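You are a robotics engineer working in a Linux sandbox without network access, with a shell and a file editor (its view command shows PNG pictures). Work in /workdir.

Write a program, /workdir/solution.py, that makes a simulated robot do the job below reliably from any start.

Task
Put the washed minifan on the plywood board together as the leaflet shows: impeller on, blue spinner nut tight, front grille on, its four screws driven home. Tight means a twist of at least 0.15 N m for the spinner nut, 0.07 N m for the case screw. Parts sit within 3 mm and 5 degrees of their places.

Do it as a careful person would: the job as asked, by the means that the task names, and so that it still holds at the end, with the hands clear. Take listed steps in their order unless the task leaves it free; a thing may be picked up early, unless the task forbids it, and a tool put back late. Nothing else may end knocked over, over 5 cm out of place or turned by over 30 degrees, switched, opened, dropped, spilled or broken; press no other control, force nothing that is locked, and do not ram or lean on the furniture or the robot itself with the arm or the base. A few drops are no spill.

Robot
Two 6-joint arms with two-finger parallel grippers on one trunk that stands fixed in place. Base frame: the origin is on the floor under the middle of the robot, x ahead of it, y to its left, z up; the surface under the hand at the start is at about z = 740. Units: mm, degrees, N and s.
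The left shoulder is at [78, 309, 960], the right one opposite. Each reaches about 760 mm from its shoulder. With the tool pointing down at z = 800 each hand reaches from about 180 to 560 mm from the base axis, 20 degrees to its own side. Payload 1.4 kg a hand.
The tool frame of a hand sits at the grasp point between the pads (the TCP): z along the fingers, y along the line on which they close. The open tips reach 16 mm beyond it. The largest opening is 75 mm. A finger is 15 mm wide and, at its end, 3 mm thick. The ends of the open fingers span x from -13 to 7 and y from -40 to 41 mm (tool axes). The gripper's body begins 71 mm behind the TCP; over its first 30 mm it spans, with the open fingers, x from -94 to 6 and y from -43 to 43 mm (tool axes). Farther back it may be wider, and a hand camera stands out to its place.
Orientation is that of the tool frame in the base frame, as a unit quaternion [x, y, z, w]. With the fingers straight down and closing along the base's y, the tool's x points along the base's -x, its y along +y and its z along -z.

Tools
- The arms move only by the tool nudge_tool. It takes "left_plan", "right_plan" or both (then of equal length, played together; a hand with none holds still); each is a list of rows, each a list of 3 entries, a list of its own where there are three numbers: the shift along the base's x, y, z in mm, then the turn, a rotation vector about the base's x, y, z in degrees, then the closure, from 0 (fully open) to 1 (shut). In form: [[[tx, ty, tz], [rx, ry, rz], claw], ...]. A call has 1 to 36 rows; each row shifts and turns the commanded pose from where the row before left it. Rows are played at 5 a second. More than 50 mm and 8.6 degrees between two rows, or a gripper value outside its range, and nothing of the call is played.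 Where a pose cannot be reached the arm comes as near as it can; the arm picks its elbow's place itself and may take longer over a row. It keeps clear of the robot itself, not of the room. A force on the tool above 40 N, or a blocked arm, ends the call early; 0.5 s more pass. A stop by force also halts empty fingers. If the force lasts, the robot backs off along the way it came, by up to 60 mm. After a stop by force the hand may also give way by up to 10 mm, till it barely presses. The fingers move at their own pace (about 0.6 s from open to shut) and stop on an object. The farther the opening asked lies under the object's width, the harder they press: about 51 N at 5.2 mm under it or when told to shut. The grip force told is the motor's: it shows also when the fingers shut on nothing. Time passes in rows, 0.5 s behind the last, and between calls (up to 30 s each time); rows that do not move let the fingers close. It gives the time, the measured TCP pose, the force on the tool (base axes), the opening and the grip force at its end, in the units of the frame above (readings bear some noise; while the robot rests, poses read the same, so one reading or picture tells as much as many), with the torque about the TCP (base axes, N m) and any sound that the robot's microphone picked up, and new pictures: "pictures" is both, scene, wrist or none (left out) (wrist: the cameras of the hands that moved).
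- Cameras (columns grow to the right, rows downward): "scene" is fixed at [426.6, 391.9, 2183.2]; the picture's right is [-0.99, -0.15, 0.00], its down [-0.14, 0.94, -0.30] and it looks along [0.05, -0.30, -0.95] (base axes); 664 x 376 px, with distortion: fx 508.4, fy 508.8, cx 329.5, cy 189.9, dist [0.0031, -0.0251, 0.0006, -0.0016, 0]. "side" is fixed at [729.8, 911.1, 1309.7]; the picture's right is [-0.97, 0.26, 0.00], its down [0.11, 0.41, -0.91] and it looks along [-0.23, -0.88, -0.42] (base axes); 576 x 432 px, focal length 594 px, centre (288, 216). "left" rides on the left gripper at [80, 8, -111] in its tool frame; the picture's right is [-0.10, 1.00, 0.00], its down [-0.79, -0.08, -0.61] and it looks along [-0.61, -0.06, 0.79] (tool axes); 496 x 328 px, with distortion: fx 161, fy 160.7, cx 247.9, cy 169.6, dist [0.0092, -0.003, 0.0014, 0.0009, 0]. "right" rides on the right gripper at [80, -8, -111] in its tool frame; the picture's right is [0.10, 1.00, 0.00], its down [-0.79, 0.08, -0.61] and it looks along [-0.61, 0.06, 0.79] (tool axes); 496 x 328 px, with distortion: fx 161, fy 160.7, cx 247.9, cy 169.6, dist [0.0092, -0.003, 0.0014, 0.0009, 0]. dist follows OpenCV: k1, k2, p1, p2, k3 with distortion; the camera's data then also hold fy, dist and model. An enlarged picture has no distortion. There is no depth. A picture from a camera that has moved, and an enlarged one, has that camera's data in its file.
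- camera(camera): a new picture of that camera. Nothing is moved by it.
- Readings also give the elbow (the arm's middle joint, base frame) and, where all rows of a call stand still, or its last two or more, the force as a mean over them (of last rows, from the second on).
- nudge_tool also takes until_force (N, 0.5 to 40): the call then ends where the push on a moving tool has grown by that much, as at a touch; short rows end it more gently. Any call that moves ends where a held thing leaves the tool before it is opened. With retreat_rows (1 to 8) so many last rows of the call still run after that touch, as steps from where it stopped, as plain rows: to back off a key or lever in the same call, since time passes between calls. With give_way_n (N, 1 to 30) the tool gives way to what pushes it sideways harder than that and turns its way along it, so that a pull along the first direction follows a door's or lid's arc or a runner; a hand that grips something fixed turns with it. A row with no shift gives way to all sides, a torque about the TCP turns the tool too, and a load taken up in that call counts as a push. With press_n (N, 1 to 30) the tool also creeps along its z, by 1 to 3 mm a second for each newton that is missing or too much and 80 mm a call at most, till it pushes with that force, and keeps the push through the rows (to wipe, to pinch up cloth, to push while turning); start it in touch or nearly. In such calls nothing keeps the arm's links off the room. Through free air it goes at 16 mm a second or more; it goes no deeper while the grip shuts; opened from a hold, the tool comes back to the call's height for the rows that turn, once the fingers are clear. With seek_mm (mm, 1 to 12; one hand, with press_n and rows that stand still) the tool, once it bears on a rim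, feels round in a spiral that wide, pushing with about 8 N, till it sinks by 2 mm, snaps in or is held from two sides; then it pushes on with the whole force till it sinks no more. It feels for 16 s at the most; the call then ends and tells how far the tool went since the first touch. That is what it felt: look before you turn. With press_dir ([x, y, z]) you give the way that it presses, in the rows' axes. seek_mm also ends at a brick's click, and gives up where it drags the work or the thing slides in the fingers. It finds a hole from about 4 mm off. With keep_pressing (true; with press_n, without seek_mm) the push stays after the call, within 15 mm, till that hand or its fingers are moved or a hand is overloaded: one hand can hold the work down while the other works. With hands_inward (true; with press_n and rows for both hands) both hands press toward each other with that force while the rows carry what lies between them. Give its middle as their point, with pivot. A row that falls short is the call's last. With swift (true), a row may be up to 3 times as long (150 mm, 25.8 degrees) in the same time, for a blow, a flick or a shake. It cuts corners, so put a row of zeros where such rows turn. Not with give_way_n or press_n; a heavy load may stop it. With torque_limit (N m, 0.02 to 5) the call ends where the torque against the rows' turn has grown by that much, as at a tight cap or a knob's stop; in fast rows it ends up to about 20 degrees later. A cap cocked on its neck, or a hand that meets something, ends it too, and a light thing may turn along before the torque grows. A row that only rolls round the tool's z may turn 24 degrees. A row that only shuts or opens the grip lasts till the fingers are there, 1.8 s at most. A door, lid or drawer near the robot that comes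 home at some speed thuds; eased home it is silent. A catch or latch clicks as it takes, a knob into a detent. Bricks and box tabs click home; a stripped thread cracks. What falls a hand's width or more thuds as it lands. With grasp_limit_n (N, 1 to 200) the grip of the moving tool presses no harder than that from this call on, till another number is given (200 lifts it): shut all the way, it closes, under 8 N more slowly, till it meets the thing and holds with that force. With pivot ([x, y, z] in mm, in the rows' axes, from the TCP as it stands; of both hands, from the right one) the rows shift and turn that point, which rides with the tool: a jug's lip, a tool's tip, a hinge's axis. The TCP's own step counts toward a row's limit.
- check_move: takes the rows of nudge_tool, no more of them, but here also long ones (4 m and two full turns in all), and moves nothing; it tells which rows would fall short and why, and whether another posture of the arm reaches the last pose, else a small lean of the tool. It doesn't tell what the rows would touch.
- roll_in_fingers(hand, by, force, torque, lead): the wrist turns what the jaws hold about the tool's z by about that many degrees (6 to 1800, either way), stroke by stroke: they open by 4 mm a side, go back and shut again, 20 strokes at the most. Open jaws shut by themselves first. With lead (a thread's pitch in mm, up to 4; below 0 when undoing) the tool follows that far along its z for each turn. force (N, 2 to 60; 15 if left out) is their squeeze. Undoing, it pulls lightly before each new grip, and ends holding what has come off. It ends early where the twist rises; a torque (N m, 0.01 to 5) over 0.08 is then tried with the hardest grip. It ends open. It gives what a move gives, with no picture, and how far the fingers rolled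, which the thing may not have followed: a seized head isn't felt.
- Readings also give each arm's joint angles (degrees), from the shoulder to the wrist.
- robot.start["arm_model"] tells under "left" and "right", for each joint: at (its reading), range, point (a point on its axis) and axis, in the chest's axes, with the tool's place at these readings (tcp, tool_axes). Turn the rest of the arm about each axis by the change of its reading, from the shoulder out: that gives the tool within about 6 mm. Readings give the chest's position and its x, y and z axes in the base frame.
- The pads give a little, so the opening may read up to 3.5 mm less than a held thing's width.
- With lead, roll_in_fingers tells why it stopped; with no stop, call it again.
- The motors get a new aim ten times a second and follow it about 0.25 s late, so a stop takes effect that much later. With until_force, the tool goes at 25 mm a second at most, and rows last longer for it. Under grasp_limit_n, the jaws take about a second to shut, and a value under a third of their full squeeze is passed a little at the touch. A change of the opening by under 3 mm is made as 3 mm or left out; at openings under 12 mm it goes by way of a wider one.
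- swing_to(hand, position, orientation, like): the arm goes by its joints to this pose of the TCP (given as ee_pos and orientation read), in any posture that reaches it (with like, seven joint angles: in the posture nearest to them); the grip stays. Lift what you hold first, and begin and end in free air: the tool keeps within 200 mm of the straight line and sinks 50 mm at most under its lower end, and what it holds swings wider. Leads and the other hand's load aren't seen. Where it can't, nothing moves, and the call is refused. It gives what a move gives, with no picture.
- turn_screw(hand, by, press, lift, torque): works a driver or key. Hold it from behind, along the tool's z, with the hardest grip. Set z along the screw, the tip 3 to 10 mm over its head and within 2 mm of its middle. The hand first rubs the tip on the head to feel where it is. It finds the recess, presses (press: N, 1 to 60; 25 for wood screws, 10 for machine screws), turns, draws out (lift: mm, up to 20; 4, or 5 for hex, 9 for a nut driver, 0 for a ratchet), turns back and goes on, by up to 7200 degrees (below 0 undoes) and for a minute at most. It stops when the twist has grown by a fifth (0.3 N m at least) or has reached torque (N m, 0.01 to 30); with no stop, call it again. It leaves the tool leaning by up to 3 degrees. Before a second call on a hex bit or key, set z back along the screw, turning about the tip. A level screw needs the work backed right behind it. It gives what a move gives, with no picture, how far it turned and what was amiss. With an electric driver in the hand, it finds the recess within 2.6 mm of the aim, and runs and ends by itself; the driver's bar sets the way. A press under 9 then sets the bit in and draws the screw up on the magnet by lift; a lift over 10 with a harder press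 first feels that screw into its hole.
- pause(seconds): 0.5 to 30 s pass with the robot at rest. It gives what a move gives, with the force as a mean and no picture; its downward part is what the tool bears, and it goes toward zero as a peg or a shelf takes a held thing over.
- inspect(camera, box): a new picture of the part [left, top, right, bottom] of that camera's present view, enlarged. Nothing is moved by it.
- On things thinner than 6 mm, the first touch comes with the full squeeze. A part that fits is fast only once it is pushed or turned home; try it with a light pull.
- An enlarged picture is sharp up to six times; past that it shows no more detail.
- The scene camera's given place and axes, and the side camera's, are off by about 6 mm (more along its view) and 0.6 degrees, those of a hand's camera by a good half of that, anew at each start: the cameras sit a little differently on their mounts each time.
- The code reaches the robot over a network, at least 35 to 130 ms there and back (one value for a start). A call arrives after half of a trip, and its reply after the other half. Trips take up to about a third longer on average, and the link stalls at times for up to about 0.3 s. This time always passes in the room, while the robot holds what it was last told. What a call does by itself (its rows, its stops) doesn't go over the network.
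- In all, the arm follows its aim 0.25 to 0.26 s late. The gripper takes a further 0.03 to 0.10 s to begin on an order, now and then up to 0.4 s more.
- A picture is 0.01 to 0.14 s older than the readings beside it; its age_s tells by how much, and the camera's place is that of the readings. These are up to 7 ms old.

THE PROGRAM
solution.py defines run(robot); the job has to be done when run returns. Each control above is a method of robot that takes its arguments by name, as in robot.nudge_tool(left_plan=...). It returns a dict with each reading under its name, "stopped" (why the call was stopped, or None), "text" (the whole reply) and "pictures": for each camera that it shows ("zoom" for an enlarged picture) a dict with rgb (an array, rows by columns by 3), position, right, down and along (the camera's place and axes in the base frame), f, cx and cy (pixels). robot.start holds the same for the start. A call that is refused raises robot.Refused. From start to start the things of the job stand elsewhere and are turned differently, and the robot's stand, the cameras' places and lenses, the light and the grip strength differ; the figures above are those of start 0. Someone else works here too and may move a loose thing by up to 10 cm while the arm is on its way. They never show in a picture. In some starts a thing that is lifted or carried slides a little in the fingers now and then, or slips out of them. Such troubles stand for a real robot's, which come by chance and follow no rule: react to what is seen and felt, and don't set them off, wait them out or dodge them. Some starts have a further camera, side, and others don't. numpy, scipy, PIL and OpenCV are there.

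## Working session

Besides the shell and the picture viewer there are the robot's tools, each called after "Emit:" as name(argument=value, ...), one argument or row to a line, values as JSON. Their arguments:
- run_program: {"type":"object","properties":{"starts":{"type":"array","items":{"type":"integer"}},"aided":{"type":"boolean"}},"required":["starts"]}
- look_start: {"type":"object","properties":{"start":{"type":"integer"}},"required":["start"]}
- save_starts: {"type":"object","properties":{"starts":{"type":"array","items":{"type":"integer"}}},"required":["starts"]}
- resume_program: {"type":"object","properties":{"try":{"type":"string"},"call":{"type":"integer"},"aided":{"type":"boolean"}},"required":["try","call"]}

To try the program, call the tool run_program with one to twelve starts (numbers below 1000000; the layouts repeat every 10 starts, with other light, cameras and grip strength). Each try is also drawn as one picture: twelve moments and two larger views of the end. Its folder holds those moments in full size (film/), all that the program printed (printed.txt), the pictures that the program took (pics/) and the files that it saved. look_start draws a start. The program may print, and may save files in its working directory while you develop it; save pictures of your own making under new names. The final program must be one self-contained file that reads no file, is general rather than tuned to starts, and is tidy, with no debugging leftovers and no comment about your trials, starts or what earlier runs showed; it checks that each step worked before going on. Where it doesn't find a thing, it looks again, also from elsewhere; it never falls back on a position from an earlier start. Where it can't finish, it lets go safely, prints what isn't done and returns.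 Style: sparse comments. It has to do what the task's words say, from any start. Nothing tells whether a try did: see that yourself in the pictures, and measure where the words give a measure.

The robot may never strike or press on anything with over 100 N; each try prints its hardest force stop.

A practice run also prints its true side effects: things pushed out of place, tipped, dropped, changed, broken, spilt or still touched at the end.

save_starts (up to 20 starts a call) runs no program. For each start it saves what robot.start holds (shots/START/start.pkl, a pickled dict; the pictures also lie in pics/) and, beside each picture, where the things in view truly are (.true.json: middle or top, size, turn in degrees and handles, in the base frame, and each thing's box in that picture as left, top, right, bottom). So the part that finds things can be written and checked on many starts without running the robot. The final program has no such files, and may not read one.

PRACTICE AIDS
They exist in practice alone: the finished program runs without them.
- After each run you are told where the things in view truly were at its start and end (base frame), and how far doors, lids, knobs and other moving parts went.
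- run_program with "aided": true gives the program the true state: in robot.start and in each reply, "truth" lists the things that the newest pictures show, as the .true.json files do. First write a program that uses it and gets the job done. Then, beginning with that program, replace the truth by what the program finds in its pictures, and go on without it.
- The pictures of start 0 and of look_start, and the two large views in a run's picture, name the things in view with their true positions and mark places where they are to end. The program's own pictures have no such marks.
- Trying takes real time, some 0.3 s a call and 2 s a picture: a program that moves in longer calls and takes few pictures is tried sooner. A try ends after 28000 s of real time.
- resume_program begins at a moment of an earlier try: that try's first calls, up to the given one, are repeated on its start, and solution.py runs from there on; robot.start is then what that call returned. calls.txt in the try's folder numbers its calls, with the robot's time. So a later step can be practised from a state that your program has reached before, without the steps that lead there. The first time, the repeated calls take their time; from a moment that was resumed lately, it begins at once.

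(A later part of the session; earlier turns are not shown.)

```bash
cd /workdir; cat src/e_board.py src/f_loose.py
```

```text
# ---------------------------------------------------------------- the board
# The fan stands at the edge of the arms' reach, so the board is drawn nearer for the work and pushed back after it.

DRIVER_LEAN, DRIVER_REACH, DRIVER_SWING = 70, 157.0, 50
PEG = HOLDERS[0]


def look_from(hand, point, *view):
    view = hand.viewpoint(point, *view)
    if view is not None:
        hand.travel(view, gap=OPEN)
    return view is not None


def sight(hand, tries=6, radius=140):
    """Looks at the fan on the board from where the hand is. Returns its pose as seen, or None."""
    shot = hand.shot(at(hand.board, -25 * Z), radius)
    if hand.load:
        shot.hide(at(hand.pose, hand.load.hull))
    fit = Fit(shot, hand.fan, hand.board, hand.doubt_of(hand.board), tries)
    if fit.score < 0.6 or fit.count < 100:
        return None
    hand.learn(fit.pose, fit.information)
    return fit.pose


def inspect_fan(hand, *views):
    """Sights the fan from the given distances, leans and sides, and from others where that fails."""
    wanted, seen = max(len(views), 1), None
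    for view in (*views, (270, 10, 0), (270, 30, 25), (270, 30, -25), (350, 20, 0)):
        if wanted and look_from(hand, hand.board[:3, 3], *view):
            found = sight(hand, 24, 160)
            if found is None:
                hand.expect_board(hand.board, 40, 10)
            else:
                seen, wanted = found, wanted - 1
    if seen is None:
        raise Failed("the fan is not to be seen")
    return seen


def search_cage(hand, shot):
    level = shift(z=hand.board[2, 3])
    middle = level @ pose(hand.base * (X + Y) + 550 * unit(hand.pose[:3, 2] * (X + Y)))
    ground, best = Ground(shot, middle, -30, 450, 450), None
    for point, share in ground.peaks(ground.yellow(), 90, 4):
        for yaw in (0, 30, 60) if share > 0.2 and (best is None or best.score < 0.72) else ():
            hand.expect_board(middle @ pose(point * (X + Y), rot(Z * yaw)), 25, 10)
            fit = Fit(shot, cage, hand.board, hand.doubt_of(hand.board), 15)
            if fit.count > 150 and (best is None or fit.score > best.score):
                best = fit
    return best if best and best.score > 0.6 else None


def find_board(hand):
    """Finds the cage, and by the grille beside it which way the board lies."""
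    ahead = hand.toward((600, 0, 0))
    for aside, out in ((0, 430), (30, 400), (-30, 400), (0, 300), (60, 350)):
        yaw = ahead + aside
        place = (hand.base + out * rot(Z * yaw)[:, 0]) * (X + Y) + (hand.board[2, 3] + 230) * Z
        hand.travel(pose(place, leaning(yaw, 35)), 200, gap=OPEN)
        shot = hand.shot()
        fit = search_cage(hand, shot)
        if fit is None:
            continue
        ground = Ground(shot, fit.pose, -70, 360, 360)
        ways = [a for a in (0, 90, 180, 270) if abs(wrap(heading(fit.pose[:3, 1]) + a)) < 85]
        shares = [ground.yellow()[np.linalg.norm((ground.points - rot(Z * a) @ (-255 * X))[..., :2], axis=2) < 90].mean()
                  for a in ways]
        if max(shares) > 0.25:
            seen = fit.pose @ spin(ways[np.argmax(shares)])
            hand.expect_board(pose(seen[:3, 3] * (X + Y) + hand.board[2, 3] * Z, rot(Z * heading(seen[:3, 0]))), 60, 10)
            hand.learn(seen, np.linalg.inv(spread(3, 1)))
            return
    raise Failed("the board with the cage was not found")


def calibrate(hand):
    for point in ((40, -130, -87), (200, -20, -87), (-150, -100, -87)):
        place = at(hand.board, point)
        R = leaning(hand.toward(place), 15)
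        hand.travel(hand.raised(pose(place - R @ (hand.mount[:3, 3] + 400 * rot(-Y * 32)[:, 2]), R), 120), gap=OPEN)
        if hand.find_camera():
            return inspect_fan(hand, (270, 30, -30), (270, 30, 30), (380, 45, 0))
    raise Failed(f"the {hand.side} camera does not show the fingers clearly")


def gripping(point, yaw, lean):
    """The pose with the fingers' lowest corners level with the point and their pads over it."""
    R = leaning(yaw, lean)
    return pose(point - min(6 - lean / 8, 4) * rot(Z * yaw)[:, 0] - R @ FINGER_CORNER, R)


def drawn(way):
    """How the board moves, in its own axes, when its peg is drawn this way."""
    turn = np.degrees(np.cross(PEG, way)[2] / (235 ** 2 + PEG[:2] @ PEG[:2]))
    return pose(PEG + way) @ spin(turn) @ pose(-PEG)


def working_room(left, right, way):
    """The degrees that the arms have to spare for the work once the board is drawn this way."""
    heads, knobs = (at(right.board @ drawn(way), points) for points in (HOLES + 30 * Z, [[-250, 0, -20], [0, 0, 60]]))
    return min(*(right.room(pose(p + DRIVER_REACH * Z, leaning(right.toward(p) + swing, DRIVER_LEAN)), 24)
                 for p in heads for swing in (-DRIVER_SWING, DRIVER_SWING)),
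               *(right.room(gripping(p + 30 * Z, right.toward(p), 42)) for p in heads),
               *(left.room(pose(p, leaning(left.toward(p), 42))) for p in knobs))


def grip_peg(hand, run):
    """Takes the board by one of its pegs, so that the arm can move it along the run."""
    middle = at(hand.board, HOLDERS.mean(0))
    find = lambda: Fit(hand.shot(middle, 70), holders, hand.board, hand.doubt_of(hand.board), 12)
    for aside in (0, 30, -30, 0):
        fit = find() if look_from(hand, middle, 230, 10, aside) else None
        if fit is None or fit.score < 0.6:
            continue
        start = at(fit.pose, PEG - 12 * Z)
        grips = (gripping(start, hand.toward(start + run / 2) + a, lean) for a in (0, 30, -30) for lean in (15, 0, 25, 35, 45, -15))
        grip = next((T for T in grips if hand.can(shift(z=40) @ T, T, pose(run + 15 * unit(run)) @ T, pose(run + 50 * Z) @ T)), None)
        if grip is None:
            break
        hand.travel(shift(z=40) @ grip, 0, gap=38)
        fit = find()
        grip = pose((fit.score > 0.5) * (at(fit.pose, PEG - 12 * Z) - start)) @ grip
        hand.move(shift(z=30) @ grip, grip, pace=(8, 4), rest=1)
        hand.settle(grip, within=1.5)
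        hand.move(gap=0, rest=1, grasp_limit_n=200)
        if 13 < hand.gap < 21:
            return
        hand.release(38)
    raise Failed("the board could not be taken by its peg")


def slide_board(hand, way):
    """Slides the board this way, in its own axes, as hard as it takes, and looks where it has got to."""
    run = hand.board[:3, :3] @ way * (X + Y)
    grip_peg(hand, run)
    before, force = hand.pose, 4 * unit(run)
    for _ in range(7):
        stopped = hand.move(hand.pushing(pose(run) @ before, 0 * Z, force), pace=(6, 3), rest=1)
        moved = (hand.pose[:3, 3] - before[:3, 3]) * (X + Y)
        force += (run - moved) / 6 + 1.5 * unit(run)
        if stopped or (run - moved) @ unit(run) < 5 or norm(force) > 30:
            break
    hand.release(38)
    hand.expect_board(hand.board @ drawn(moved @ hand.board[:3, :3] * (X + Y)), 12, 4)
    inspect_fan(hand)


def draw_board(left, right):
    """Finds the board and draws it just as near as the work needs."""
    left.park()
    find_board(right)
    calibrate(right)
    right.homes["board"] = right.board
    ways = sorted((np.array([x, -y, 0.0]) for x in range(0, 181, 10) for y in range(0, 101, 10)), key=norm)[1:]
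    for longest in (220, 40):
        if working_room(left, right, 0 * Z) < -4:
            way = max((way for way in ways if norm(way) < longest), key=lambda way: min(working_room(left, right, way), 3))
            slide_board(right, way + 3 * unit(way))
    left.expect_board(right.board, 15, 3)


def return_board(hand):
    for play in (12, 12, 16, 20):
        way = (at(inv(hand.board) @ hand.homes.get("board", hand.board), PEG) - PEG) * (X + Y)
        if norm(way) < play:
            return
        slide_board(hand, way)
    raise Failed("the board does not go back to its place")


# ---------------------------------------------------------------- loose things

class Part:
    """A loose thing.

    Its outline, the ball round it, the height and width of its grip and its outermost points; the patch
    that it makes in a picture, the end of the board where it lies, how it rests there and the turns to try.
    sure is the score from which a fit is believed, pad the point of the tool that takes it when it lies.
    """

    def __init__(self, name, model, middle, radius, grip, width, hull,
                 patch=None, side=1, rest=np.eye(4), turns=(0,), sure=0.55, pad=None, opening=None):
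        self.name, self.model, self.middle, self.radius, self.hull = name, model, middle * Z, radius, np.array(hull)
        self.grip, self.width, self.opening = grip * Z, width, opening or width + 24
        self.patch, self.side, self.rest, self.turns, self.sure, self.pad = patch, side, rest, turns, sure, pad


def circle(radius):
    return [radius * rot(Z * a)[:, 0] for a in range(0, 360, 30)]


IMPELLER = Part("impeller", impeller, 22, 35, 18, 32, circle(70), (Ground.white, 8500, 10), sure=0.75)
NUT = Part("spinner nut", nut, 10, 25, 6.5, 27.5, [0 * Z], (Ground.blue, 800, 2), -1)
GRILLE = Part("grille", grille, 13, 140, 19, 42, circle(130), (Ground.yellow, 36000, 14), -1, shift(z=6.7), (0, 30, 60))
DRIVER = Part("screwdriver", screwdriver, 102, 120, DRIVER_REACH, 34, [0 * Z, 100 * Z, 205 * Z], (Ground.black, 2100, 4), 1,
              pose((-157, 0, 7), rot(Y * 87.5)), (0, 180), 0.6, (0, 0, 3))
STANDING_SCREW = Part("screw", screw_in_holder, 4.5, 18, 12.5, 9, [0 * Z], opening=22)
SET_SCREW = Part("screw", head_on_ear, SCREW, 10, 13.5, 9, [0 * Z], opening=16)
UPRIGHT_SCREW = Part("screw", screw, 9.5, 12, 12.5, 9, [0 * Z], sure=0.52, opening=18)
LYING_SCREW = Part("screw", screw, 9.5, 12, 16.2, 9, [0 * Z, SCREW * Z], (Ground.pale, 100, 14), 1,
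                   pose((-10.8, 0, 2.4), rot(Y * 81.6)), (0, 180), 0.48, (2.5, 0, 12.5), 20)
LOOKOUTS = (200, -20), (100, -130), (280, 60), (0, 100), (-150, -100), (-250, 60)


def look(hand, part, guess, doubt, tries=3):
    """The part's pose as the hand sees it near the guess, or None."""
    radius = part.radius + 2.5 * np.sqrt(doubt[0, 0])
    fit = Fit(hand.shot(at(guess, part.middle), radius), part.model, guess, doubt, tries)
    return fit.pose if fit.score > min(part.sure - 0.03, 0.6) and fit.count > 25 else None


def patches(hand, part, spot):
    """Where round the spot the part may lie, and which way, in the board's frame. Places on the board come first."""
    mask, area, bridge = part.patch
    shot = hand.shot(spot, 160) if area < 500 else hand.shot()
    for centre, radius in zip([0 * Z, *HOLES], (102, 29, 29, 29, 29)):
        shot.hide(at(hand.board, [centre + p + z * Z for p in circle(radius) for z in (15, -40)]))
    ground = Ground(shot, hand.board, at(part.rest, part.middle)[2] - RIM_HEIGHT, 450, 280)
    found = []
    for point, way in list(ground.blobs(mask(ground), area, bridge))[:3]:
        lower = BOARD * (abs(point[:2]) > BOARD_SIZE / 2).any()
        x, y, _ = shot.on_plane(shot.pixel(at(hand.board, point)), hand.board, point[2] - lower)
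        found.append(shift(x, y, -RIM_HEIGHT - lower) @ spin(way))
    return sorted(found, key=lambda T: -T[2, 3])


def search(hand, part, *forms):
    """Looks over the board and the table for the part, then from close by whether it is there in any of its forms."""
    doubt = lambda form: carried(spread(*2 * [min(form.radius / 2, 12)], 3, 0.6, 0.6, 10 if len(form.turns) > 1 else 0.1), form.rest)
    for x, y in LOOKOUTS:
        spot = at(hand.board, (part.side * x, y, -RIM_HEIGHT))
        for place in patches(hand, part, spot) if look_from(hand, spot, 380, 5) else ():
            point = at(hand.board @ place, at(part.rest, part.middle) * Z)
            if not look_from(hand, point, 280, 5):
                continue
            shot = hand.shot(point, 1.2 * part.radius + 30)
            fits = [Fit(shot, form.model, hand.board @ place @ spin(a) @ form.rest, doubt(form), 6)
                    for form in (part, *forms) for a in form.turns]
            fit = max(fits, key=lambda fit: fit.score)
            if fit.score > part.sure and fit.count > 40:
                return fit.pose
    raise Failed(f"the {part.name} was not found")


def least_lean(hand, points, swings=(0,)):
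    """The most upright lean at which the hand reaches all the points at ease, also when swung round them."""
    reaches = lambda lean: all(hand.room(gripping(p, hand.toward(p) + a, lean), 24) > 4 for p in points for a in swings)
    return next((lean for lean in range(10, 48, 2) if reaches(lean)), 48)


def comes_down(hand, grip):
    """Whether the hand can come down to the grip, with its fingertips off the pegs."""
    tips = at(inv(hand.board) @ grip, [(0, -11, 16), (0, 11, 16)])
    off_pegs = np.linalg.norm(tips[:, None] - HOLDERS + 12 * Z, axis=2).min() > 15
    return off_pegs and hand.clear(grip) and hand.can(shift(z=35) @ grip, grip)


def upright_grip(hand, part, seen, place, swings=(0,)):
    """A way to take the standing part, as a function of its pose, with which it can be stood at the place."""
    point = at(seen, part.grip)
    lean = max(least_lean(hand, [point + 35 * Z]), least_lean(hand, [place + part.grip + z * Z for z in (0, 30)], swings))
    for aside in sorted(range(-90, 91, 15), key=abs):
        yaw = hand.toward(point) + aside
        if comes_down(hand, gripping(point, yaw, lean)):
            return lambda T: gripping(at(T, part.grip), yaw, lean)
    return None


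def holds(hand, part):
    return abs(hand.gap + 1.5 - part.width) < 3.5


def take(hand, part, seen, grip, force=35):
    """Takes the part up from about where it was seen. True if it is then the hand's load."""
    hand.travel(shift(z=35) @ grip(seen), gap=part.opening)
    seen = look(hand, part, seen, carried(spread(5, 5, 2.5, 0.5, 0.5, 1), part.rest))
    if seen is None:
        return False
    hand.move(shift(z=20) @ grip(seen), grip(seen), pace=(7, 4), rest=1)
    for _ in range(2):
        hand.settle(grip(seen), within=0.8)
        before, closer = grip(seen), look(hand, part, seen, carried(spread(1.5, 0.4), part.rest))
        seen = seen if closer is None else closer
        if norm(offset(before, grip(seen))[:3]) < 1.5:
            break
    held, source = inv(hand.pose) @ seen, inv(hand.board) @ seen
    held[1, 3] -= at(held, part.grip)[1]
    hand.move(gap=0, rest=1, grasp_limit_n=force)
    if holds(hand, part):
        hand.homes.setdefault(part.name, source)
        if not hand.move(shift(z=25) @ hand.pose, pace=(5, 4)) and holds(hand, part):
            hand.load = Load(hand, part, held, source)
            return True
    hand.move(gap=part.opening, rest=1)
    return False


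class Load:
    """A part in a hand, to be brought upright over a spot of the fan. Heights are those of its origin over that spot."""

    def __init__(self, hand, part, held, source, spot=0 * Z):
        self.hand, self.part, self.held, self.source = hand, part, held, source
        self.spot, self.frame, self.yaw = spot, hand.board, hand.toward(at(hand.board, spot))

    @property
    def hull(self):
        return at(self.held, self.part.hull)

    def goal(self, z, swing=0, aside=0 * Z):
        T = self.frame @ pose(self.spot + aside + z * Z)
        now = heading(np.cross((T @ inv(self.held))[:3, 1], Z))
        turn = self.yaw + swing - now
        return T @ spin(turn - wrap(turn, 90) if self.part is GRILLE else turn) @ inv(self.held)

    def place(self):
        return at(inv(self.frame) @ self.hand.pose, self.held[:3, 3]) - self.spot

    def swing(self):
        return wrap(heading(np.cross(self.hand.pose[:3, 1], Z)) - self.yaw)

    def ahead(self, swing):
        return rot(Z * (self.yaw + swing)) @ X @ self.frame[:3, :3]

    def sight_fan(self):
        seen = sight(self.hand)
        self.frame = self.hand.board if seen is None else seen

    def in_hand(self):
        """Looks how the part sits in the fingers. False if it is not there."""
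        for doubt, tries in ((spread(1, 1.5), 3), (spread(5, 5), 18)) if holds(self.hand, self.part) else ():
            seen = look(self.hand, self.part, self.hand.pose @ self.held, carried(doubt, pose(-self.part.grip)), tries)
            if seen is not None:
                self.held = inv(self.hand.pose) @ seen
                return True
        return False

    def set_on(self, hover, above, passed, seat, swing=0):
        """Lowers the part toward its seat till it has passed a height, anew where it catches. False if it does not."""
        hand, ahead = self.hand, self.ahead(swing)
        hand.travel(self.goal(hover, swing), -RIM_HEIGHT)
        swing = self.swing()
        for step in (0, 0, -1.5, 1.5, -3, 3):
            if not self.in_hand():
                break
            self.sight_fan()
            hand.settle(self.goal(above, swing, step * ahead), self.held[:3, 3])
            hand.move(self.goal(seat - 4, swing, step * ahead), pace=(2, 2), rest=1)
            if self.place()[2] > seat + 0.5:
                hand.move(*(self.goal(seat - 4, swing, step * ahead + p) for p in circle(2.5) + [0 * Z]), rest=1)
            if self.place()[2] < passed:
                return holds(hand, self.part)
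            hand.move(self.goal(hover, swing), pace=(5, 4))
        return False

    def draw_tight(self, turn, twist):
        """Turns on in small steps till the wrist feels the twist. False if the stroke ends before that."""
        last = 0
        for swing in np.arange(self.swing() - 1, -DRIVER_SWING, -5):
            turn(swing, rest=2)
            if last + self.hand.twist > 2 * twist:
                return True
            last = self.hand.twist
        return False

    def let_go(self):
        self.hand.release(self.part.opening)

    def lay(self, place=None):
        """Lays the part down at a pose on the board, or where it was taken."""
        hand, place = self.hand, self.source if place is None else place
        goal = lambda z: hand.board @ shift(z=z) @ place @ inv(self.held)
        if hand.gap > 2 and not hand.travel(goal(25), -RIM_HEIGHT):
            self.in_hand()
            hand.settle(goal(12), within=1)
            hand.move(goal(-3), pace=(3, 2), rest=1)
        self.let_go()


def lying_grip(part, turn, lean):
    """A grip on a lying part, as a function of its pose. With turn 180 its tip is on the camera's side."""
    return lambda T: pose(at(T, part.grip), leaning(heading(-T[:3, 2]) + turn, lean)) @ pose(np.negative(part.pad))


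def free_places(hand, part, grip, near):
    """Poses in which the part lies free on the board and the grip reaches it, the least turned first."""
    places = [shift(x, y, -RIM_HEIGHT) @ spin(a) @ pose(-at(part.rest, part.middle) * X) @ part.rest
              for x in range(170, 300 if part is DRIVER else 240, 30) for y in (0, 30, 60) for a in range(0, 360, 15)]
    for place in sorted(places, key=lambda T: between(T[:3, 2], near[:3, 2]) + 0.2 * norm(T[:2, 3] - near[:2, 3])):
        p = at(place, np.linspace(part.hull[0], part.hull[-1], 12))[:, :2]
        free = (abs(p) < BOARD_SIZE / 2 - 20).all() and np.hypot(*p.T).min() > 145
        if free and np.linalg.norm(p[:, None] - HOLDERS[:, :2], axis=2).min() > 55:
            T = grip(hand.board @ place)
            if min(hand.room(T), hand.room(shift(z=35) @ T)) > 14 and comes_down(hand, T):
                yield place


def move_lying(hand, part, seen, places):
    """Moves a lying part to the first of the places to which a grip leads."""
    grips = [lying_grip(part, turn + slant, lean)
             for slant in ((0,) if part is DRIVER else (0, 30, -30)) for lean in (0, 20, 35, -20) for turn in (0, 180)]
    grips = [grip for grip in grips if comes_down(hand, grip(seen))]
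    for place in places if grips else ():
        for grip in (grip for grip in grips if comes_down(hand, grip(hand.board @ place))):
            if take(hand, part, seen, grip):
                hand.load.lay(place)
            return
    raise Failed(f"the {part.name} lies out of reach")


def take_lying(hand, part, seen, grip):
    """Takes a lying part firmly by this grip, or else lays it handier for that. True if it is the hand's load."""
    if hand.room(grip(seen)) > 5 and comes_down(hand, grip(seen)):
        return take(hand, part, seen, grip, 200)
    move_lying(hand, part, seen, free_places(hand, part, grip, inv(hand.board) @ seen))
    return False
```

```bash
cd /workdir; cat src/g_fan.py src/h_screws.py src/i_drive.py src/j_run.py
```

```text
# ---------------------------------------------------------------- impeller, nut and grille

IMPELLER_SEAT, NUT_START, NUT_SEAT, NUT_PITCH, NUT_TWIST = -41, -5.5, -11, 1.0, 0.3


def pick(hand, part, swings=(0,), seen=None):
    """Takes the part from where it was seen or is found, so that it can be put on the fan."""
    for _ in range(4):
        seen = search(hand, part) if seen is None else seen
        grip = upright_grip(hand, part, seen, hand.board[:3, 3], swings)
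        if grip is None:
            raise Failed(f"the {part.name} lies out of reach")
        if take(hand, part, seen, grip):
            return hand.load
        seen = None
    raise Failed(f"the {part.name} could not be picked up")


def on_shaft(hand, part, seat):
    """The part's pose on the shaft, or None, and whether it is down on its seat."""
    for aside in (0, 30, -30):
        seated = inspect_fan(hand, (230, 25, aside)) @ shift(z=seat)
        seen = look(hand, part, seated, spread(0.4, 0.4, 6, 0.5, 0.5, 0.1), 6)
        if seen is not None and norm(offset(seated, seen)[:3]) < 4:
            return seen, True
    return seen, False


def put_impeller(hand):
    seen = None
    for _ in range(4):
        load, seen = pick(hand, IMPELLER, seen=seen), None
        if not load.set_on(25, 4, -6, -8):
            load.lay()
            continue
        hand.move(load.goal(IMPELLER_SEAT - 5), pace=(3, 2), rest=1)
        load.let_go()
        seen, seated = on_shaft(hand, IMPELLER, IMPELLER_SEAT)
        if seated:
            return hand.park()
    raise Failed("the impeller does not go onto its shaft")


def arc(step, start, end, pose_at):
    return [pose_at(a) for a in np.linspace(start, end, int(np.ceil(abs(end - start) / step)) + 1)[1:]]


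def run_nut_down(load):
    """Turns the nut on by quarter turns. True once it is tight."""
    hand, top = load.hand, min(load.place()[2], NUT_START + 1)
    for stroke in range(45):
        z = top - min(stroke * NUT_PITCH / 4, NUT_START - NUT_SEAT + 1)
        turn = lambda end, **how: hand.move(*arc(7.6, load.swing(), end, lambda a: load.goal(z - 3, a)), **how)
        if (turn(-45, torque_limit=0.15) or hand.twist > 0.15) and load.draw_tight(turn, NUT_TWIST):
            return True
        hand.move(load.goal(z - 0.5, load.swing()), gap=38, rest=1)
        hand.move(*arc(15, load.swing(), 45, lambda a: load.goal(z - 0.5, a)), pace=(50, 20), swift=True)
        hand.catch_up(0.4)
        hand.move(load.goal(z - 0.5, 45), gap=0, rest=1, grasp_limit_n=45)
        if not holds(hand, NUT):
            break
    return False


def put_nut(hand):
    calibrate(hand)
    for _ in range(4):
        load = pick(hand, NUT, (-45, 45))
        if not load.set_on(12, 4, -3.5, NUT_START, 45):
            load.lay()
            continue
        hand.load = None
        try:
            tight = run_nut_down(load)
        finally:
            load.let_go()
        seen, seated = on_shaft(hand, NUT, NUT_SEAT)
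        if tight and seated:
            return
        if seen is not None:
            raise Failed("the spinner nut does not come tight on the impeller")
    raise Failed("the spinner nut does not go onto the shaft")


def on_cage(hand):
    """The grille's pose on the cage, or None, and whether it sits there with its ears over the bosses."""
    for aside in (0, 30, -30):
        seen = look(hand, GRILLE, hand.board, spread(4, 2), 18) if look_from(hand, hand.board[:3, 3], 270, 25, aside) else None
        if seen is not None and (abs(offset(hand.board, seen)) < (4, 4, 3.5, 1.5, 1.5, 1.5)).all():
            return seen, True
    return seen, False


def put_grille(hand, other):
    seen = None
    for _ in range(4):
        load, seen = pick(hand, GRILLE, seen=seen), None
        if not load.set_on(32, 10, 3, 0):
            load.lay(hand.homes[GRILLE.name])
            inspect_fan(hand)
            continue
        load.let_go()
        seen, seated = on_cage(hand)
        if seated:
            hand.fan = other.fan = grille
            return hand.park()
    raise Failed("the grille does not sit on the cage")


# ---------------------------------------------------------------- the screws

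HEAD_LOOSE, HEAD_HOME = 14.3, 10.0
FRONT_VIEWS = (400, 30, 30), (400, 30, 22), (400, 30, 38), (400, 30, 12)
SIDE_VIEWS = (420, 30, -40, 45), (440, 30, -30, 45), (420, 30, -50, 40)
LOW_VIEWS = (340, 40, -35, 40), (360, 40, -20, 35)


def crossing(rays, points, pull=0):
    """The point nearest to the lines through the points along the rays, if a weight may pull it toward zero."""
    across = [np.eye(3) - np.outer(ray, ray) for ray in rays]
    return np.linalg.solve(sum(across) + pull, sum(P @ p for P, p in zip(across, points)))


class Guided(Load):
    """A load whose tip is brought to one of the holes under the eye of the other hand."""

    def __init__(self, hand, eye, part, hole, height):
        super().__init__(hand, part, hand.load.held, hand.load.source, hole + height * Z)
        self.eye, self.hole, self.seen = eye, hole, eye.board

    def tip(self):
        return inv(self.frame) @ self.hand.pose @ self.held

    def sight_from(self, views):
        """What sight_tip finds from the first of the views that shows the tip."""
        for view in views:
            if holds(self.hand, self.part) and look_from(self.eye, at(self.eye.board, self.hole + 40 * Z), *view):
                seen = sight(self.eye)
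                self.seen = self.eye.board if seen is None else seen
                found = self.sight_tip()
                if found:
                    return found
        raise Failed(f"the {self.part.name}'s tip is not to be seen over the hole")

    def correct(self, rays, places, deviations, axis=None):
        """Takes in the lines on which the tip was seen, given how far off it may be ahead, aside and up. Returns how far it was."""
        ahead, tip = self.ahead(self.swing()), self.tip()
        pull = np.array([ahead, np.cross(Z, ahead), Z]).T * 0.6 / deviations
        way = crossing(rays, [place - self.place() for place in places], pull @ pull.T)
        tilt = 0 * Z if axis is None else np.degrees(np.cross(tip[:3, 2], axis))
        self.held = inv(self.hand.pose) @ self.frame @ pose(tip[:3, 3] + way, rot(tilt) @ tip[:3, :3])
        return norm(way)


class Insertion(Guided):
    """A screw on its way into its hole."""

    def __init__(self, hand, eye, hole):
        super().__init__(hand, eye, UPRIGHT_SCREW, hole, HEAD_LOOSE - SCREW)
        self.held = self.held @ spin(heading(self.held[1, :3]) - 90)

    def find_tip(self, hand, fan):
        """A hand's ray to the tip and the screw's pose, in the frame of the fan as that hand sees it."""
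        shot = hand.shot(at(fan @ self.tip(), 5 * Z), 20)
        shot.hide_gripper(fan @ inv(self.frame) @ self.hand.pose, self.hand.gap)
        fit = Fit(shot, shank, fan @ self.tip(), carried(spread(3, 1, 2, 1, 6, 0.1), shift(z=-15)), 9)
        if fit.score < 0.6 or fit.count < 12:
            return None
        tip, camera = inv(fan) @ fit.pose, inv(fan) @ shot.camera
        return unit(tip[:3, 3] - camera[:3, 3]), tip

    def sight_tip(self):
        return self.find_tip(self.eye, self.seen)

    def hover(self, swing, watched):
        """Brings the tip over the hole. It comes from above each time, so that the joints lag as they will on the way in."""
        for _ in range(5):
            self.hand.move(*(self.goal(z, swing) for z in (19, 16, 14, 13)))
            self.sight_fan()
            sights = [watched and self.sight_tip() or self.sight_from(LOW_VIEWS + SIDE_VIEWS), self.find_tip(self.hand, self.frame)]
            rays, tips = zip(*filter(None, sights))
            askew = between(tips[0][:3, 2], self.tip()[:3, 2]) > 6
            self.correct(rays, [T[:3, 3] - self.spot for T in tips], (4, 1, 2), tips[0][:3, 2] if askew else None)
            self.hand.catch_up(0.7)
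            if norm(self.place()[:2]) < 0.7 and not askew:
                return
            watched = True

    def set_in(self):
        """True once the tip has sunk into the thread's mouth, past the top of the boss."""
        hand, swings = self.hand, sorted(range(-45, 76, 15), key=abs)
        swing = next((a for a in swings if comes_down(hand, self.goal(0, a))), None)
        if swing is None or hand.travel(self.goal(24, swing), -RIM_HEIGHT):
            return False
        for attempt, passed in enumerate((0.9, 1.2, 1.7, 4)):
            self.hover(swing, attempt > 0)
            hand.move(self.goal(-2, swing), pace=(2, 2), rest=1)
            if self.place()[2] < passed:
                return holds(hand, self.part)
        return False


def farthest_first(hand, points):
    return sorted(map(tuple, points), key=lambda p: -norm(at(hand.board, p) - hand.base))


def take_standing(hand, part, seen, hole):
    grip = upright_grip(hand, part, seen, at(hand.board, hole))
    return grip is not None and take(hand, part, seen, grip, 200)


def fetch_screw(hand, full, hole):
    """Takes a screw from one of the full holders, or else one that has fallen."""
    for holder in 2 * full:
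        if take_standing(hand, STANDING_SCREW, hand.board @ pose(holder + (STANDING - SCREW) * Z), hole):
            return full.remove(holder)
    full.clear()
    for _ in range(6):
        seen = search(hand, LYING_SCREW, UPRIGHT_SCREW)
        if seen[2, 2] > 0.7:
            take_standing(hand, UPRIGHT_SCREW, seen, hole)
        else:
            take_lying(hand, LYING_SCREW, seen, lying_grip(LYING_SCREW, 180, -18))
        if hand.load:
            return
    raise Failed("a fallen screw could not be picked up")


def stand_screw(hand, eye, hole):
    """Stands the held screw in the hole, or puts it back. True if it went in."""
    hand.load = Insertion(hand, eye, hole)
    try:
        went_in = hand.load.set_in()
    except Failed:
        went_in = False
    if went_in:
        hand.release(13.5)
    eye.park()
    if not went_in:
        hand.load.lay()
    return went_in


def find_heads(hand):
    """For each hole, where a head stands at it in the fan's frame, as seen from three sides, or None."""
    lines = {tuple(hole): [] for hole in HOLES}
    for aside in (-40, 0, 40):
        fan = inspect_fan(hand, (310, 25 if aside else 5, aside))
        for hole, found in lines.items():
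            seen = look(hand, SET_SCREW, fan @ pose(hole + (HEAD_LOOSE - SCREW) * Z), spread(2.5, 2.5, 2, 0.5, 0.5, 0.1), 6)
            if seen is not None:
                top, eye = at(inv(fan), [at(seen, SCREW * Z), at(hand.pose, hand.mount[:3, 3])])
                found.append((unit(top - eye), top))
    tops = {hole: crossing(*zip(*found)) if len(found) > 1 else None for hole, found in lines.items()}
    return {hole: top if top is not None and top[2] > HEAD_HOME else None for hole, top in tops.items()}


def put_screw(hand, eye, full, hole, astray):
    """Puts a screw in the hole: the one whose head stands astray beside it, if there is one."""
    for _ in range(5):
        if astray is None:
            fetch_screw(hand, full, hole)
        elif not take_standing(hand, SET_SCREW, hand.board @ pose(astray - SCREW * Z), hole):
            return
        source = hand.load.source[:3, 3]
        if stand_screw(hand, eye, hole) or astray is not None:
            return
        full += [holder for holder in map(tuple, HOLDERS) if norm(source - holder) < 14]
    raise Failed("a screw does not go into its hole")


def put_screws(hand, eye):
    inspect_fan(hand)
    full, wrong = farthest_first(hand, HOLDERS), dict.fromkeys(map(tuple, HOLES))
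    for play in (2.0, 2.3, 2.6, 3.0):
        for hole in farthest_first(hand, wrong):
            put_screw(hand, eye, full, np.array(hole), wrong[hole])
        wrong = {hole: top for hole, top in find_heads(hand).items() if top is None or norm((top - hole)[:2]) > play}
        if not wrong:
            return
    raise Failed("not all screws stand in their holes")


# ---------------------------------------------------------------- driving
# The wrist cannot stand over the long driver, so the hand holds it from the side and swings round the screw.

HOVER, SCREW_PITCH, PUSH, SCREW_TWIST = 4.5, 0.7, 10, 0.22
STEPS = np.array([-45, -15, 15, 45])
DRIVING_GRIP = lying_grip(DRIVER, 180, DRIVER_LEAN - 90)


class Drive(Guided):
    """The screwdriver at work on one screw. Heights are the tip's over the head."""

    def __init__(self, hand, eye, hole):
        super().__init__(hand, eye, DRIVER, hole, HEAD_LOOSE)
        self.leads = np.full(len(STEPS), -0.5)

    def sight_tip(self):
        """From where the eye is: its ray, the top of the screw's head and the driver's pose, in the fan's frame."""
        shot = self.eye.shot(at(self.seen, self.hole + 60 * Z), 60)
        for wider in (1, 3):
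            doubt = carried(wider ** 2 * spread(4, 4, 3, 2, 2, 0.1), shift(z=-DRIVER_REACH))
            tip = Fit(shot, driver_tip, self.seen @ self.tip(), doubt, 18 * wider)
            if tip.score > 0.55:
                break
        shot.hide(at(tip.pose, [p + z * Z for p in circle(3.5) for z in (2, 40)]))
        top = Fit(shot, head_on_ear, self.seen @ pose(self.spot - SCREW * Z), spread(1.5, 1.5, 2, 0.5, 0.5, 0.1), 6)
        if min(top.score, tip.score) < 0.5:
            return None
        top, tip, camera = (inv(self.seen) @ T for T in (top.pose, tip.pose, shot.camera))
        return unit(tip[:3, 3] - camera[:3, 3]), at(top, SCREW * Z), tip

    def aim(self):
        """Measures from two sides how the driver stands over the screw. Returns how high the head is."""
        rays, tops, tips = zip(self.sight_from(FRONT_VIEWS), self.sight_from(SIDE_VIEWS))
        axis = unit(np.cross(*(np.cross(ray, T[:3, 2]) for ray, T in zip(rays, tips))))
        self.correct(rays, [T[:3, 3] - top for T, top in zip(tips, tops)], 20, axis * np.sign(axis[2]))
        return crossing(rays, tops)[2]

    def shifted(self):
        """Whether the driver has swung or slid so far in the fingers that it needs a new grip."""
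        return (abs(offset(DRIVER.rest, DRIVING_GRIP(DRIVER.rest) @ self.held)[:3]) > (25, 25, 11)).any()

    def descent(self):
        return [self.goal(HOVER + z, 45) for z in (5, 2, 0.5, 0)]

    def hover(self):
        """Brings the tip over the recess: the arm tells its height, and one picture the rest. False if that won't do."""
        for _ in range(4):
            ray, top, tip = self.sight_tip() or self.sight_from(SIDE_VIEWS)
            if self.correct([ray], [tip[:3, 3] - top], (2, 1, 0.3)) > 3.5:
                break
            self.hand.catch_up(0.6)
            if norm(self.place()[:2]) < 1.4:
                return True
            self.hand.move(self.goal(HOVER + 5, 45), *self.descent())
        return False

    def pressed(self, T, share):
        return self.hand.pushing(T, self.held[:3, 3], -share * PUSH * Z)

    def seated(self, swing, share=1.0):
        lead = np.interp(swing, STEPS, self.leads) * unit(self.ahead(swing) - Z)
        return self.pressed(self.goal(-3 * share, swing, share * lead), share)

    def ease(self):
        """Learns from the tipping moment in the fingers how far to lead the tip, so that it is pushed straight down."""
        tipping = self.hand.moment @ self.hand.pose[:3, 1] + 0.03
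        self.leads = np.clip(self.leads - 3 * tipping * (STEPS < self.swing() + 25), -7, 4)

    def land(self):
        """Sets the tip into the recess and presses on it. Returns how high it then stands."""
        self.hand.move(self.goal(2, 45), self.goal(0, 45), *(self.seated(45, share) for share in (0.1, 0.4, 1)))
        return self.place()[2]

    def turn(self, end, **how):
        self.hand.move(*arc(8, self.swing(), end, self.seated), pace=(30, 8.5), **how)
        self.ease()

    def stroke(self):
        """A quarter turn in steps. True if the screw has come tight."""
        self.ease()
        for end in STEPS[-2::-1]:
            self.turn(end)
            if self.hand.twist > 0.13:
                return self.draw_tight(self.turn, SCREW_TWIST)
        return False

    def lift(self, *onward):
        """Draws the tip out of the recess and swings back."""
        swing, place = self.swing(), self.place()
        out = self.pressed(self.goal(0, swing, place), 0.4), self.goal(2, swing, place), self.goal(5, swing, place * (X + Y))
        self.hand.move(*out, *arc(19, swing - 1, 45, lambda a: self.goal(12, a)), *onward, pace=(50, 20), swift=True)

    def strokes(self, count):
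        """Turns the screw on for as long as the tip lands as deep as before. True once it is tight."""
        self.hand.catch_up(1)
        self.hand.move(self.goal(12, 45), *self.descent(), grasp_limit_n=200)
        lowest, highest = -6.5, 1
        for left in reversed(range(count)):
            if not self.hover():
                break
            z = self.land()
            landed = lowest < z < highest
            tight = landed and self.stroke()
            self.spot[2] = max(self.spot[2] - landed * SCREW_PITCH / 4, HEAD_HOME)
            if tight or not landed or not left:
                self.lift()
                return tight
            lowest, highest = z - 1.8, z + 1.3
            self.lift(*self.descent())
        self.hand.move(self.goal(12, 45))
        return False

    def run_down(self):
        """Drives the screw home. The driver shifts in the fingers, so it is measured anew every few strokes."""
        self.hand.travel(self.goal(18, 45), -RIM_HEIGHT)
        tight = 0
        for _ in range(15):
            if self.aim() < HEAD_HOME + 1.4 * tight and tight:
                return
            if tight > 1 or self.shifted():
                break
            tight = tight + 1 if self.strokes(8) else 0
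        raise Failed("a screw does not go home")


def fetch_driver(hand):
    if not any(take_lying(hand, DRIVER, search(hand, DRIVER), DRIVING_GRIP) for _ in range(6)):
        raise Failed("the screwdriver could not be picked up")


def drive_screw(hand, eye, hole):
    """Drives one screw, with a new grip on the screwdriver where the old one fails."""
    for left in reversed(range(5)):
        if not hand.load:
            fetch_driver(hand)
        hand.load = Drive(hand, eye, hole)
        try:
            hand.load.run_down()
            return eye.park()
        except Failed:
            if not left:
                raise
            eye.park()
            hand.load.lay()


def drive_screws(hand, eye):
    for hole in HOLES[[2, 0, 3, 1]]:
        drive_screw(hand, eye, hole)


def return_driver(hand):
    """Lays the screwdriver where it was first taken from."""
    home = hand.homes.get(DRIVER.name)
    for _ in range(4):
        if home is None:
            return
        seen = search(hand, DRIVER)
        miss = inv(hand.board @ home) @ seen
        if norm(at(miss, DRIVER.middle) - DRIVER.middle) < 18 and between(miss[:3, 2], Z) < 12:
            return
        move_lying(hand, DRIVER, seen, [home])
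    raise Failed("the screwdriver is not back in its place")


# ---------------------------------------------------------------- the job

def empty(hand):
    if hand.load:
        hand.load.lay()


def run(robot):
    left, right = Hand(robot, "left"), Hand(robot, "right")
    work = [("board in reach", draw_board, left, right), ("impeller on", put_impeller, right),
            ("spinner nut tight", put_nut, left), ("grille on", put_grille, left, right),
            ("screws in", put_screws, right, left), ("screws driven home", drive_screws, right, left)]
    clearing = [("left hand empty", empty, left), ("left hand clear", left.park), ("right hand empty", empty, right),
                ("screwdriver back", return_driver, right), ("board back", return_board, right), ("right hand clear", right.park)]

    def succeeds(name, step, *hands):
        try:
            step(*hands)
        except (Failed, robot.Refused) as trouble:
            print(f"Not done: {name} ({trouble}).")
            return False
        print(f"Done: {name}.")
        return True

    while work and succeeds(*work.pop(0)):
        pass
    for name, *_ in work:
        print(f"Not done: {name}.")
    for step in clearing:
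        succeeds(*step)
```

```bash
cd /workdir; cat dev/mk.sh dev/hooks.py dev/watch.py dev/e31.py; ls dev
```

```text
#!/bin/bash
cd /workdir; cat src/*.py dev/hooks.py "$@" > solution.py; python3 -m py_compile solution.py


# ======== development only
import pickle, time, sys
np.set_printoptions(precision=2, suppress=True, linewidth=190)
_log = None; _n = [0]; _t0 = time.time()
def log(*a):
    global _log
    _log = _log or open('log.txt', 'w')
    print(*a, file=_log, flush=True)
class Spy:
    def __init__(s, r): s.r = r; s.n = 0; s.last = r.start
    def __getattr__(s, k):
        f = getattr(s.r, k)
        if not callable(f) or k == 'Refused': return f
        def g(**kw):
            o = f(**kw); s.n += 1; s.last = o; return o
        return g
def truth(o):
    th = {}
    for t in o.get('truth', []): th.setdefault(t['name'], []).append(t)
    return th
_move = Hand.move
def _lmove(s, *a, **k):
    r = _move(s, *a, **k); o = s.reply; b = inv(s.board) @ s.pose
    log('#%d %s t%.1f %s at' % (s.robot.n, sys._getframe(1).f_code.co_name, o['time'], s.side[0]), b[:3, 3], 'err', s.reading[:3, 3] - s.aim[:3, 3], rotvec(s.reading @ inv(s.aim)),
        'F', s.force, 'M', o[s.side + '_moment'], 'gap', s.gap, o[s.side + '_grasp_force'], r or '', note(o))
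    return r
Hand.move = _lmove
_fit = Fit.__init__
def _lfit(s, shot, model, guess, doubt, tries=4):
    t = time.time(); _fit(s, shot, model, guess, doubt, tries); _n[0] += 1
    name = 'f%03d_%s' % (_n[0], model.__name__.strip('<>'))
    log('   ', name, 'score %.2f n %d' % (s.score, s.count), 'off', offset(guess, s.pose), '%.1fs' % (time.time() - t))
    pickle.dump(dict(rgb=cv2.imencode('.png', shot.rgb.astype(np.uint8))[1], free=cv2.imencode('.png', shot.free)[1], f=shot.f, centre=shot.centre, camera=shot.camera, guess=guess, doubt=doubt, tries=tries,
                     pose=s.pose, score=s.score, information=s.information, meta=getattr(shot, 'meta', None), model=model.__name__, pixel=Edges(shot, model, s.pose).pixel), open(name + '.pkl', 'wb'))
Fit.__init__ = _lfit
def keep(shot, name):
    pickle.dump(dict(rgb=cv2.imencode('.png', shot.rgb.astype(np.uint8))[1], free=cv2.imencode('.png', shot.free)[1], f=shot.f, centre=shot.centre, camera=shot.camera, meta=getattr(shot, 'meta', None)), open(name + '.pkl', 'wb'))
def true_board(o):
    t = truth(o).get('fan board'); return t and (t[0]['centre'], t[0]['yaw'])
def note(o):
    return ' | '.join(l for l in o['text'].split('\n') if not l.startswith(('left_', 'right_', 'time:', 'chest', 'truth', 'left joints', 'right joints')) and l.strip())[:330]
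import base64, zlib
def checkpoint(robot, name, hands, **more):
    st = {h.side: {k: v for k, v in h.__dict__.items() if k not in ('robot', 'reply', 'wide', 'claw_')} for h in hands}
    for h in hands: st[h.side]['wide'] = (h.wide.f, h.wide.centre, h.wide.free.shape)
    pickle.dump(dict(call=robot.n, hands=st, more=more), open('ck_%s.pkl' % name, 'wb')); log('CHECKPOINT', name, robot.n)
def restore(robot):
    d = pickle.loads(base64.b64decode(STATE)); hs = []; robot.n = d['call']
    for side in ('left', 'right'):
        h = Hand.__new__(Hand); h.__dict__.update(d['hands'][side]); h.robot = robot; f, c, sh = h.wide
        h.wide = Shot(dict(rgb=np.zeros(sh + (3,)), f=f, cx=c[0], cy=c[1]), np.eye(4)); h.reply = robot.start; hs.append(h)
    return hs[0], hs[1], d['more']
def tell(robot, *names):
    for t in robot.last.get('truth', []):
        if t['name'] in names: log('      TRUE', t['name'], t['centre'], t['yaw'], t['tilt'], t['foot_top_z'])
def snap(hand, name, point, radius):
    s = hand.shot(point, radius); keep(s, name); return s
_shot = Hand.shot
def _lshot(s, *a, **k):
    r = _shot(s, *a, **k); o = s.robot.last; z = o['pictures']['zoom']
    r.meta = dict(side=s.side, base=s.base, joints=s.joints, bias=s.bias, mount=s.mount, board=s.board, gap=s.gap, aim=s.aim, q7=s.reply[s.side + '_joint angles'], nominal=Shot(z).camera, hand=s.pose)
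    return r
Hand.shot = _lshot
def which(robot):
    return {(427, 392, 2183): 0, (-199, 170, 1553): 1, (663, -369, 1670): 2, (495, -937, 1241): 3, (-372, 214, 1212): 4, (483, 953, 1227): 5, (186, 120, 1801): 6, (109, -720, 1111): 7, (-183, 270, 1545): 8, (190, -966, 1233): 9, (894, 807, 1130): 10, (702, 894, 1215): 11, (316, 79, 1820): 12, (515, -924, 1279): 13, (636, 1013, 1180): 14, (-556, -30, 1401): 15, (118, -960, 1170): 16, (244, -753, 1199): 17, (-376, 247, 1176): 18, (355, -676, 1396): 19}.get(tuple(round(x) for x in robot.start['pictures']['scene']['position']), -1)
def wrapf(name, show, owner=None):
    f = getattr(owner, name) if owner else globals()[name]
    def g(*a, **k):
        try: r = f(*a, **k)
        except Failed as e: log('>>', name, 'FAILED', e); raise
        try: log('>>', name, *show(r, *a, **k))
        except Exception as e: log('>> showerr', name, repr(e))
        return r
    g.__name__ = name
    setattr(owner, name, g) if owner else globals().__setitem__(name, g)
LAST = {}
_getattr = Spy.__getattr__
def _ga(s, k):
    f = _getattr(s, k)
    if k not in ('inspect', 'camera'): return f
    def g(**kw):
        o = f(**kw); LAST.update(truth(o)); return o
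    return g
Spy.__getattr__ = _ga
def tr(*names): return [(n[:9], [(t['centre'], t['yaw'], t['tilt']) for t in LAST.get(n, [])]) for n in names]
def trs(p): return [(t['centre'], t['yaw'], t['tilt']) for t in LAST.get('case screw', []) if norm((np.array(t['centre']) - p)[:2]) < 25]
TRUE = {'impeller': 'fan impeller', 'spinner nut': 'spinner nut', 'grille': 'front grille', 'screw': 'case screw', 'screwdriver': 'cross screwdriver'}
now = lambda h: 't%.0f' % h.robot.last.get('time', h.reply['time'])
wrapf('slide_board', lambda r, h, way: (now(h), way, h.board[:3, 3], heading(h.board[:3, 0]), tr('motor cage')))
wrapf('calibrate', lambda r, h: (now(h), h.side, h.bias, h.board[:3, 3], tr('motor cage')))
wrapf('search', lambda r, h, p: (now(h), p.name, at(r, p.middle), 'on board', at(inv(h.board) @ r, p.middle), heading(r[:3, 2]), tr(TRUE[p.name])))
wrapf('take', lambda r, h, p, *a: (now(h), p.name, r, h.gap, h.load and h.load.held[:3, 3]))
wrapf('set_on', lambda r, s, *a: (now(s.hand), s.part.name, r, s.place(), 'tilt', between((s.hand.pose @ s.held)[:3, 2], Z)), Load)
wrapf('in_hand', lambda r, s: (s.part.name, r, s.held[:3, 3], s.held[:3, 2]), Load)
wrapf('lay', lambda r, s, *a: (now(s.hand), s.part.name), Load)
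wrapf('draw_tight', lambda r, s, *a: (now(s.hand), r, s.swing(), s.hand.twist, s.place()), Load)
wrapf('run_nut_down', lambda r, s: (now(s.hand), r, s.place()))
wrapf('on_shaft', lambda r, h, p, z: (now(h), p.name, r[1], r[0] is not None and offset(h.board @ shift(z=z), r[0]), tr(TRUE[p.name], 'motor cage')))
wrapf('on_cage', lambda r, h: (now(h), r[1], r[0] is not None and offset(h.board, r[0]), tr('front grille', 'motor cage')))
wrapf('find_heads', lambda r, h: (now(h), [(None if t is None else t - k, trs(at(h.board, k))) for k, t in (h.shot() and r).items()]))
wrapf('aim', lambda r, s: (now(s.hand), s.hole[:2], 'top %.2f spot %.2f' % (r, s.spot[2]), s.place(), 'tilt %.1f' % between(s.tip()[:3, 2], Z), s.held[:3, 3], trs(at(s.hand.board, s.hole))), Drive)
wrapf('sight_tip', lambda r, s: (r and (r[1] - s.spot, r[2][:3, 3] - r[1] - s.place()), trs(at(s.hand.board, s.hole))), Drive)
wrapf('land', lambda r, s: (now(s.hand), s.place(), s.hand.force[2], s.hand.twist), Drive)
wrapf('turn', lambda r, s, *a, **k: ('%.0f' % s.swing(), s.place(), 'drift', s.drift, 'tw', s.hand.twist, s.hand.force[2], 'STOP' if r else ''), Drive)
wrapf('strokes', lambda r, s, n: (now(s.hand), r), Drive)
wrapf('drive_screw', lambda r, h, e, hole: (now(h), hole, trs(at(h.board, hole))))
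for _k in ('draw_board', 'put_impeller', 'put_nut', 'put_grille', 'put_screws', 'drive_screws', 'return_driver', 'return_board'):
    wrapf(_k, lambda r, *h: (now(h[0]), 'call', h[0].robot.n))
_run = run
DROPS = {}
_travel = Hand.travel
def _dtravel(s, goal, height=80, gap=None):
    if s.robot.last.get('time', 0) > LIMIT[0]: LIMIT[0] += 200; raise Failed('time')
    if s.load and DROPS.get(s.load.part.name):
        k = DROPS[s.load.part.name].pop(0)
        if k is not None:
            r = s.route(goal, height); s.move(*r[:max(int(len(r) * k), 1)]); s.move(gap=s.load.part.opening, rest=2); s.move(gap=0, rest=3)
            snap(s, 'drop_%d' % s.robot.n, None, 0); log('>> DROPPED', s.load.part.name, at(inv(s.board), s.pose[:3, 3]), tr(TRUE[s.load.part.name]))
            return 'left the tool'
    return _travel(s, goal, height, gap)
Hand.travel = _dtravel
_ground = Ground.__init__
def _kground(s, shot, frame, z, *a):
    _ground(s, shot, frame, z, *a); _n[0] += 1; keep(shot, 'g%03d_%d' % (_n[0], z))
Ground.__init__ = _kground
LIMIT = [1150]
def run(robot):
    global put_impeller, put_nut, drive_screws
    robot = Spy(robot); n = which(robot); log('START', n)
    full = Drive.run_down
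    def short(s):
        if norm(s.hole - HOLES[n % 4]) < 1: return full(s)
        s.hand.travel(s.goal(18, 45), -RIM_HEIGHT); s.aim(); s.strokes(2)
    Drive.run_down = short
    if n == 10: DROPS.update({'impeller': [0.1], 'spinner nut': [0.1], 'grille': [0.05], 'screw': [0.1, None, 0.25, None, None, None]})
    if n == 13:
        DROPS.update({'screw': [0.1, 0.2, 0.25]}); put_impeller = lambda h: h.park(); put_nut = calibrate
    _run(robot)
cover.py
crop.py
dm.py
e1.py
e10.py
e11.py
e12.py
e13.py
e14.py
e15.py
e16.py
e17.py
e18.py
e19.py
e2.py
e20.py
e21.py
e22.py
e23.py
e24.py
e3.py
e30.py
e31.py
e4.py
e5.py
e6.py
e7.py
e8.py
e9.py
ed.py
hooks.py
kin.py
lg.py
lib0.py
meas.py
mk.sh
mock.py
mont.py
names.py
prep.py
pv.py
rs.sh
t1.py
t10.py
t11.py
t12.py
t13.py
t14.py
t15.py
t16.py
t17.py
t18.py
t19.py
t2.py
t20.py
t21.py
t22.py
t23.py
t24.py
t3.py
t30.py
t31.py
t32.py
t33.py
t34.py
t35.py
t36.py
t37.py
t38.py
t4.py
t40.py
t41.py
t42.py
t5.py
t50.py
t51.py
t52.py
t53.py
t54.py
t6.py
t7.py
t8.py
t9.py
vz.py
w.py
watch.py
```

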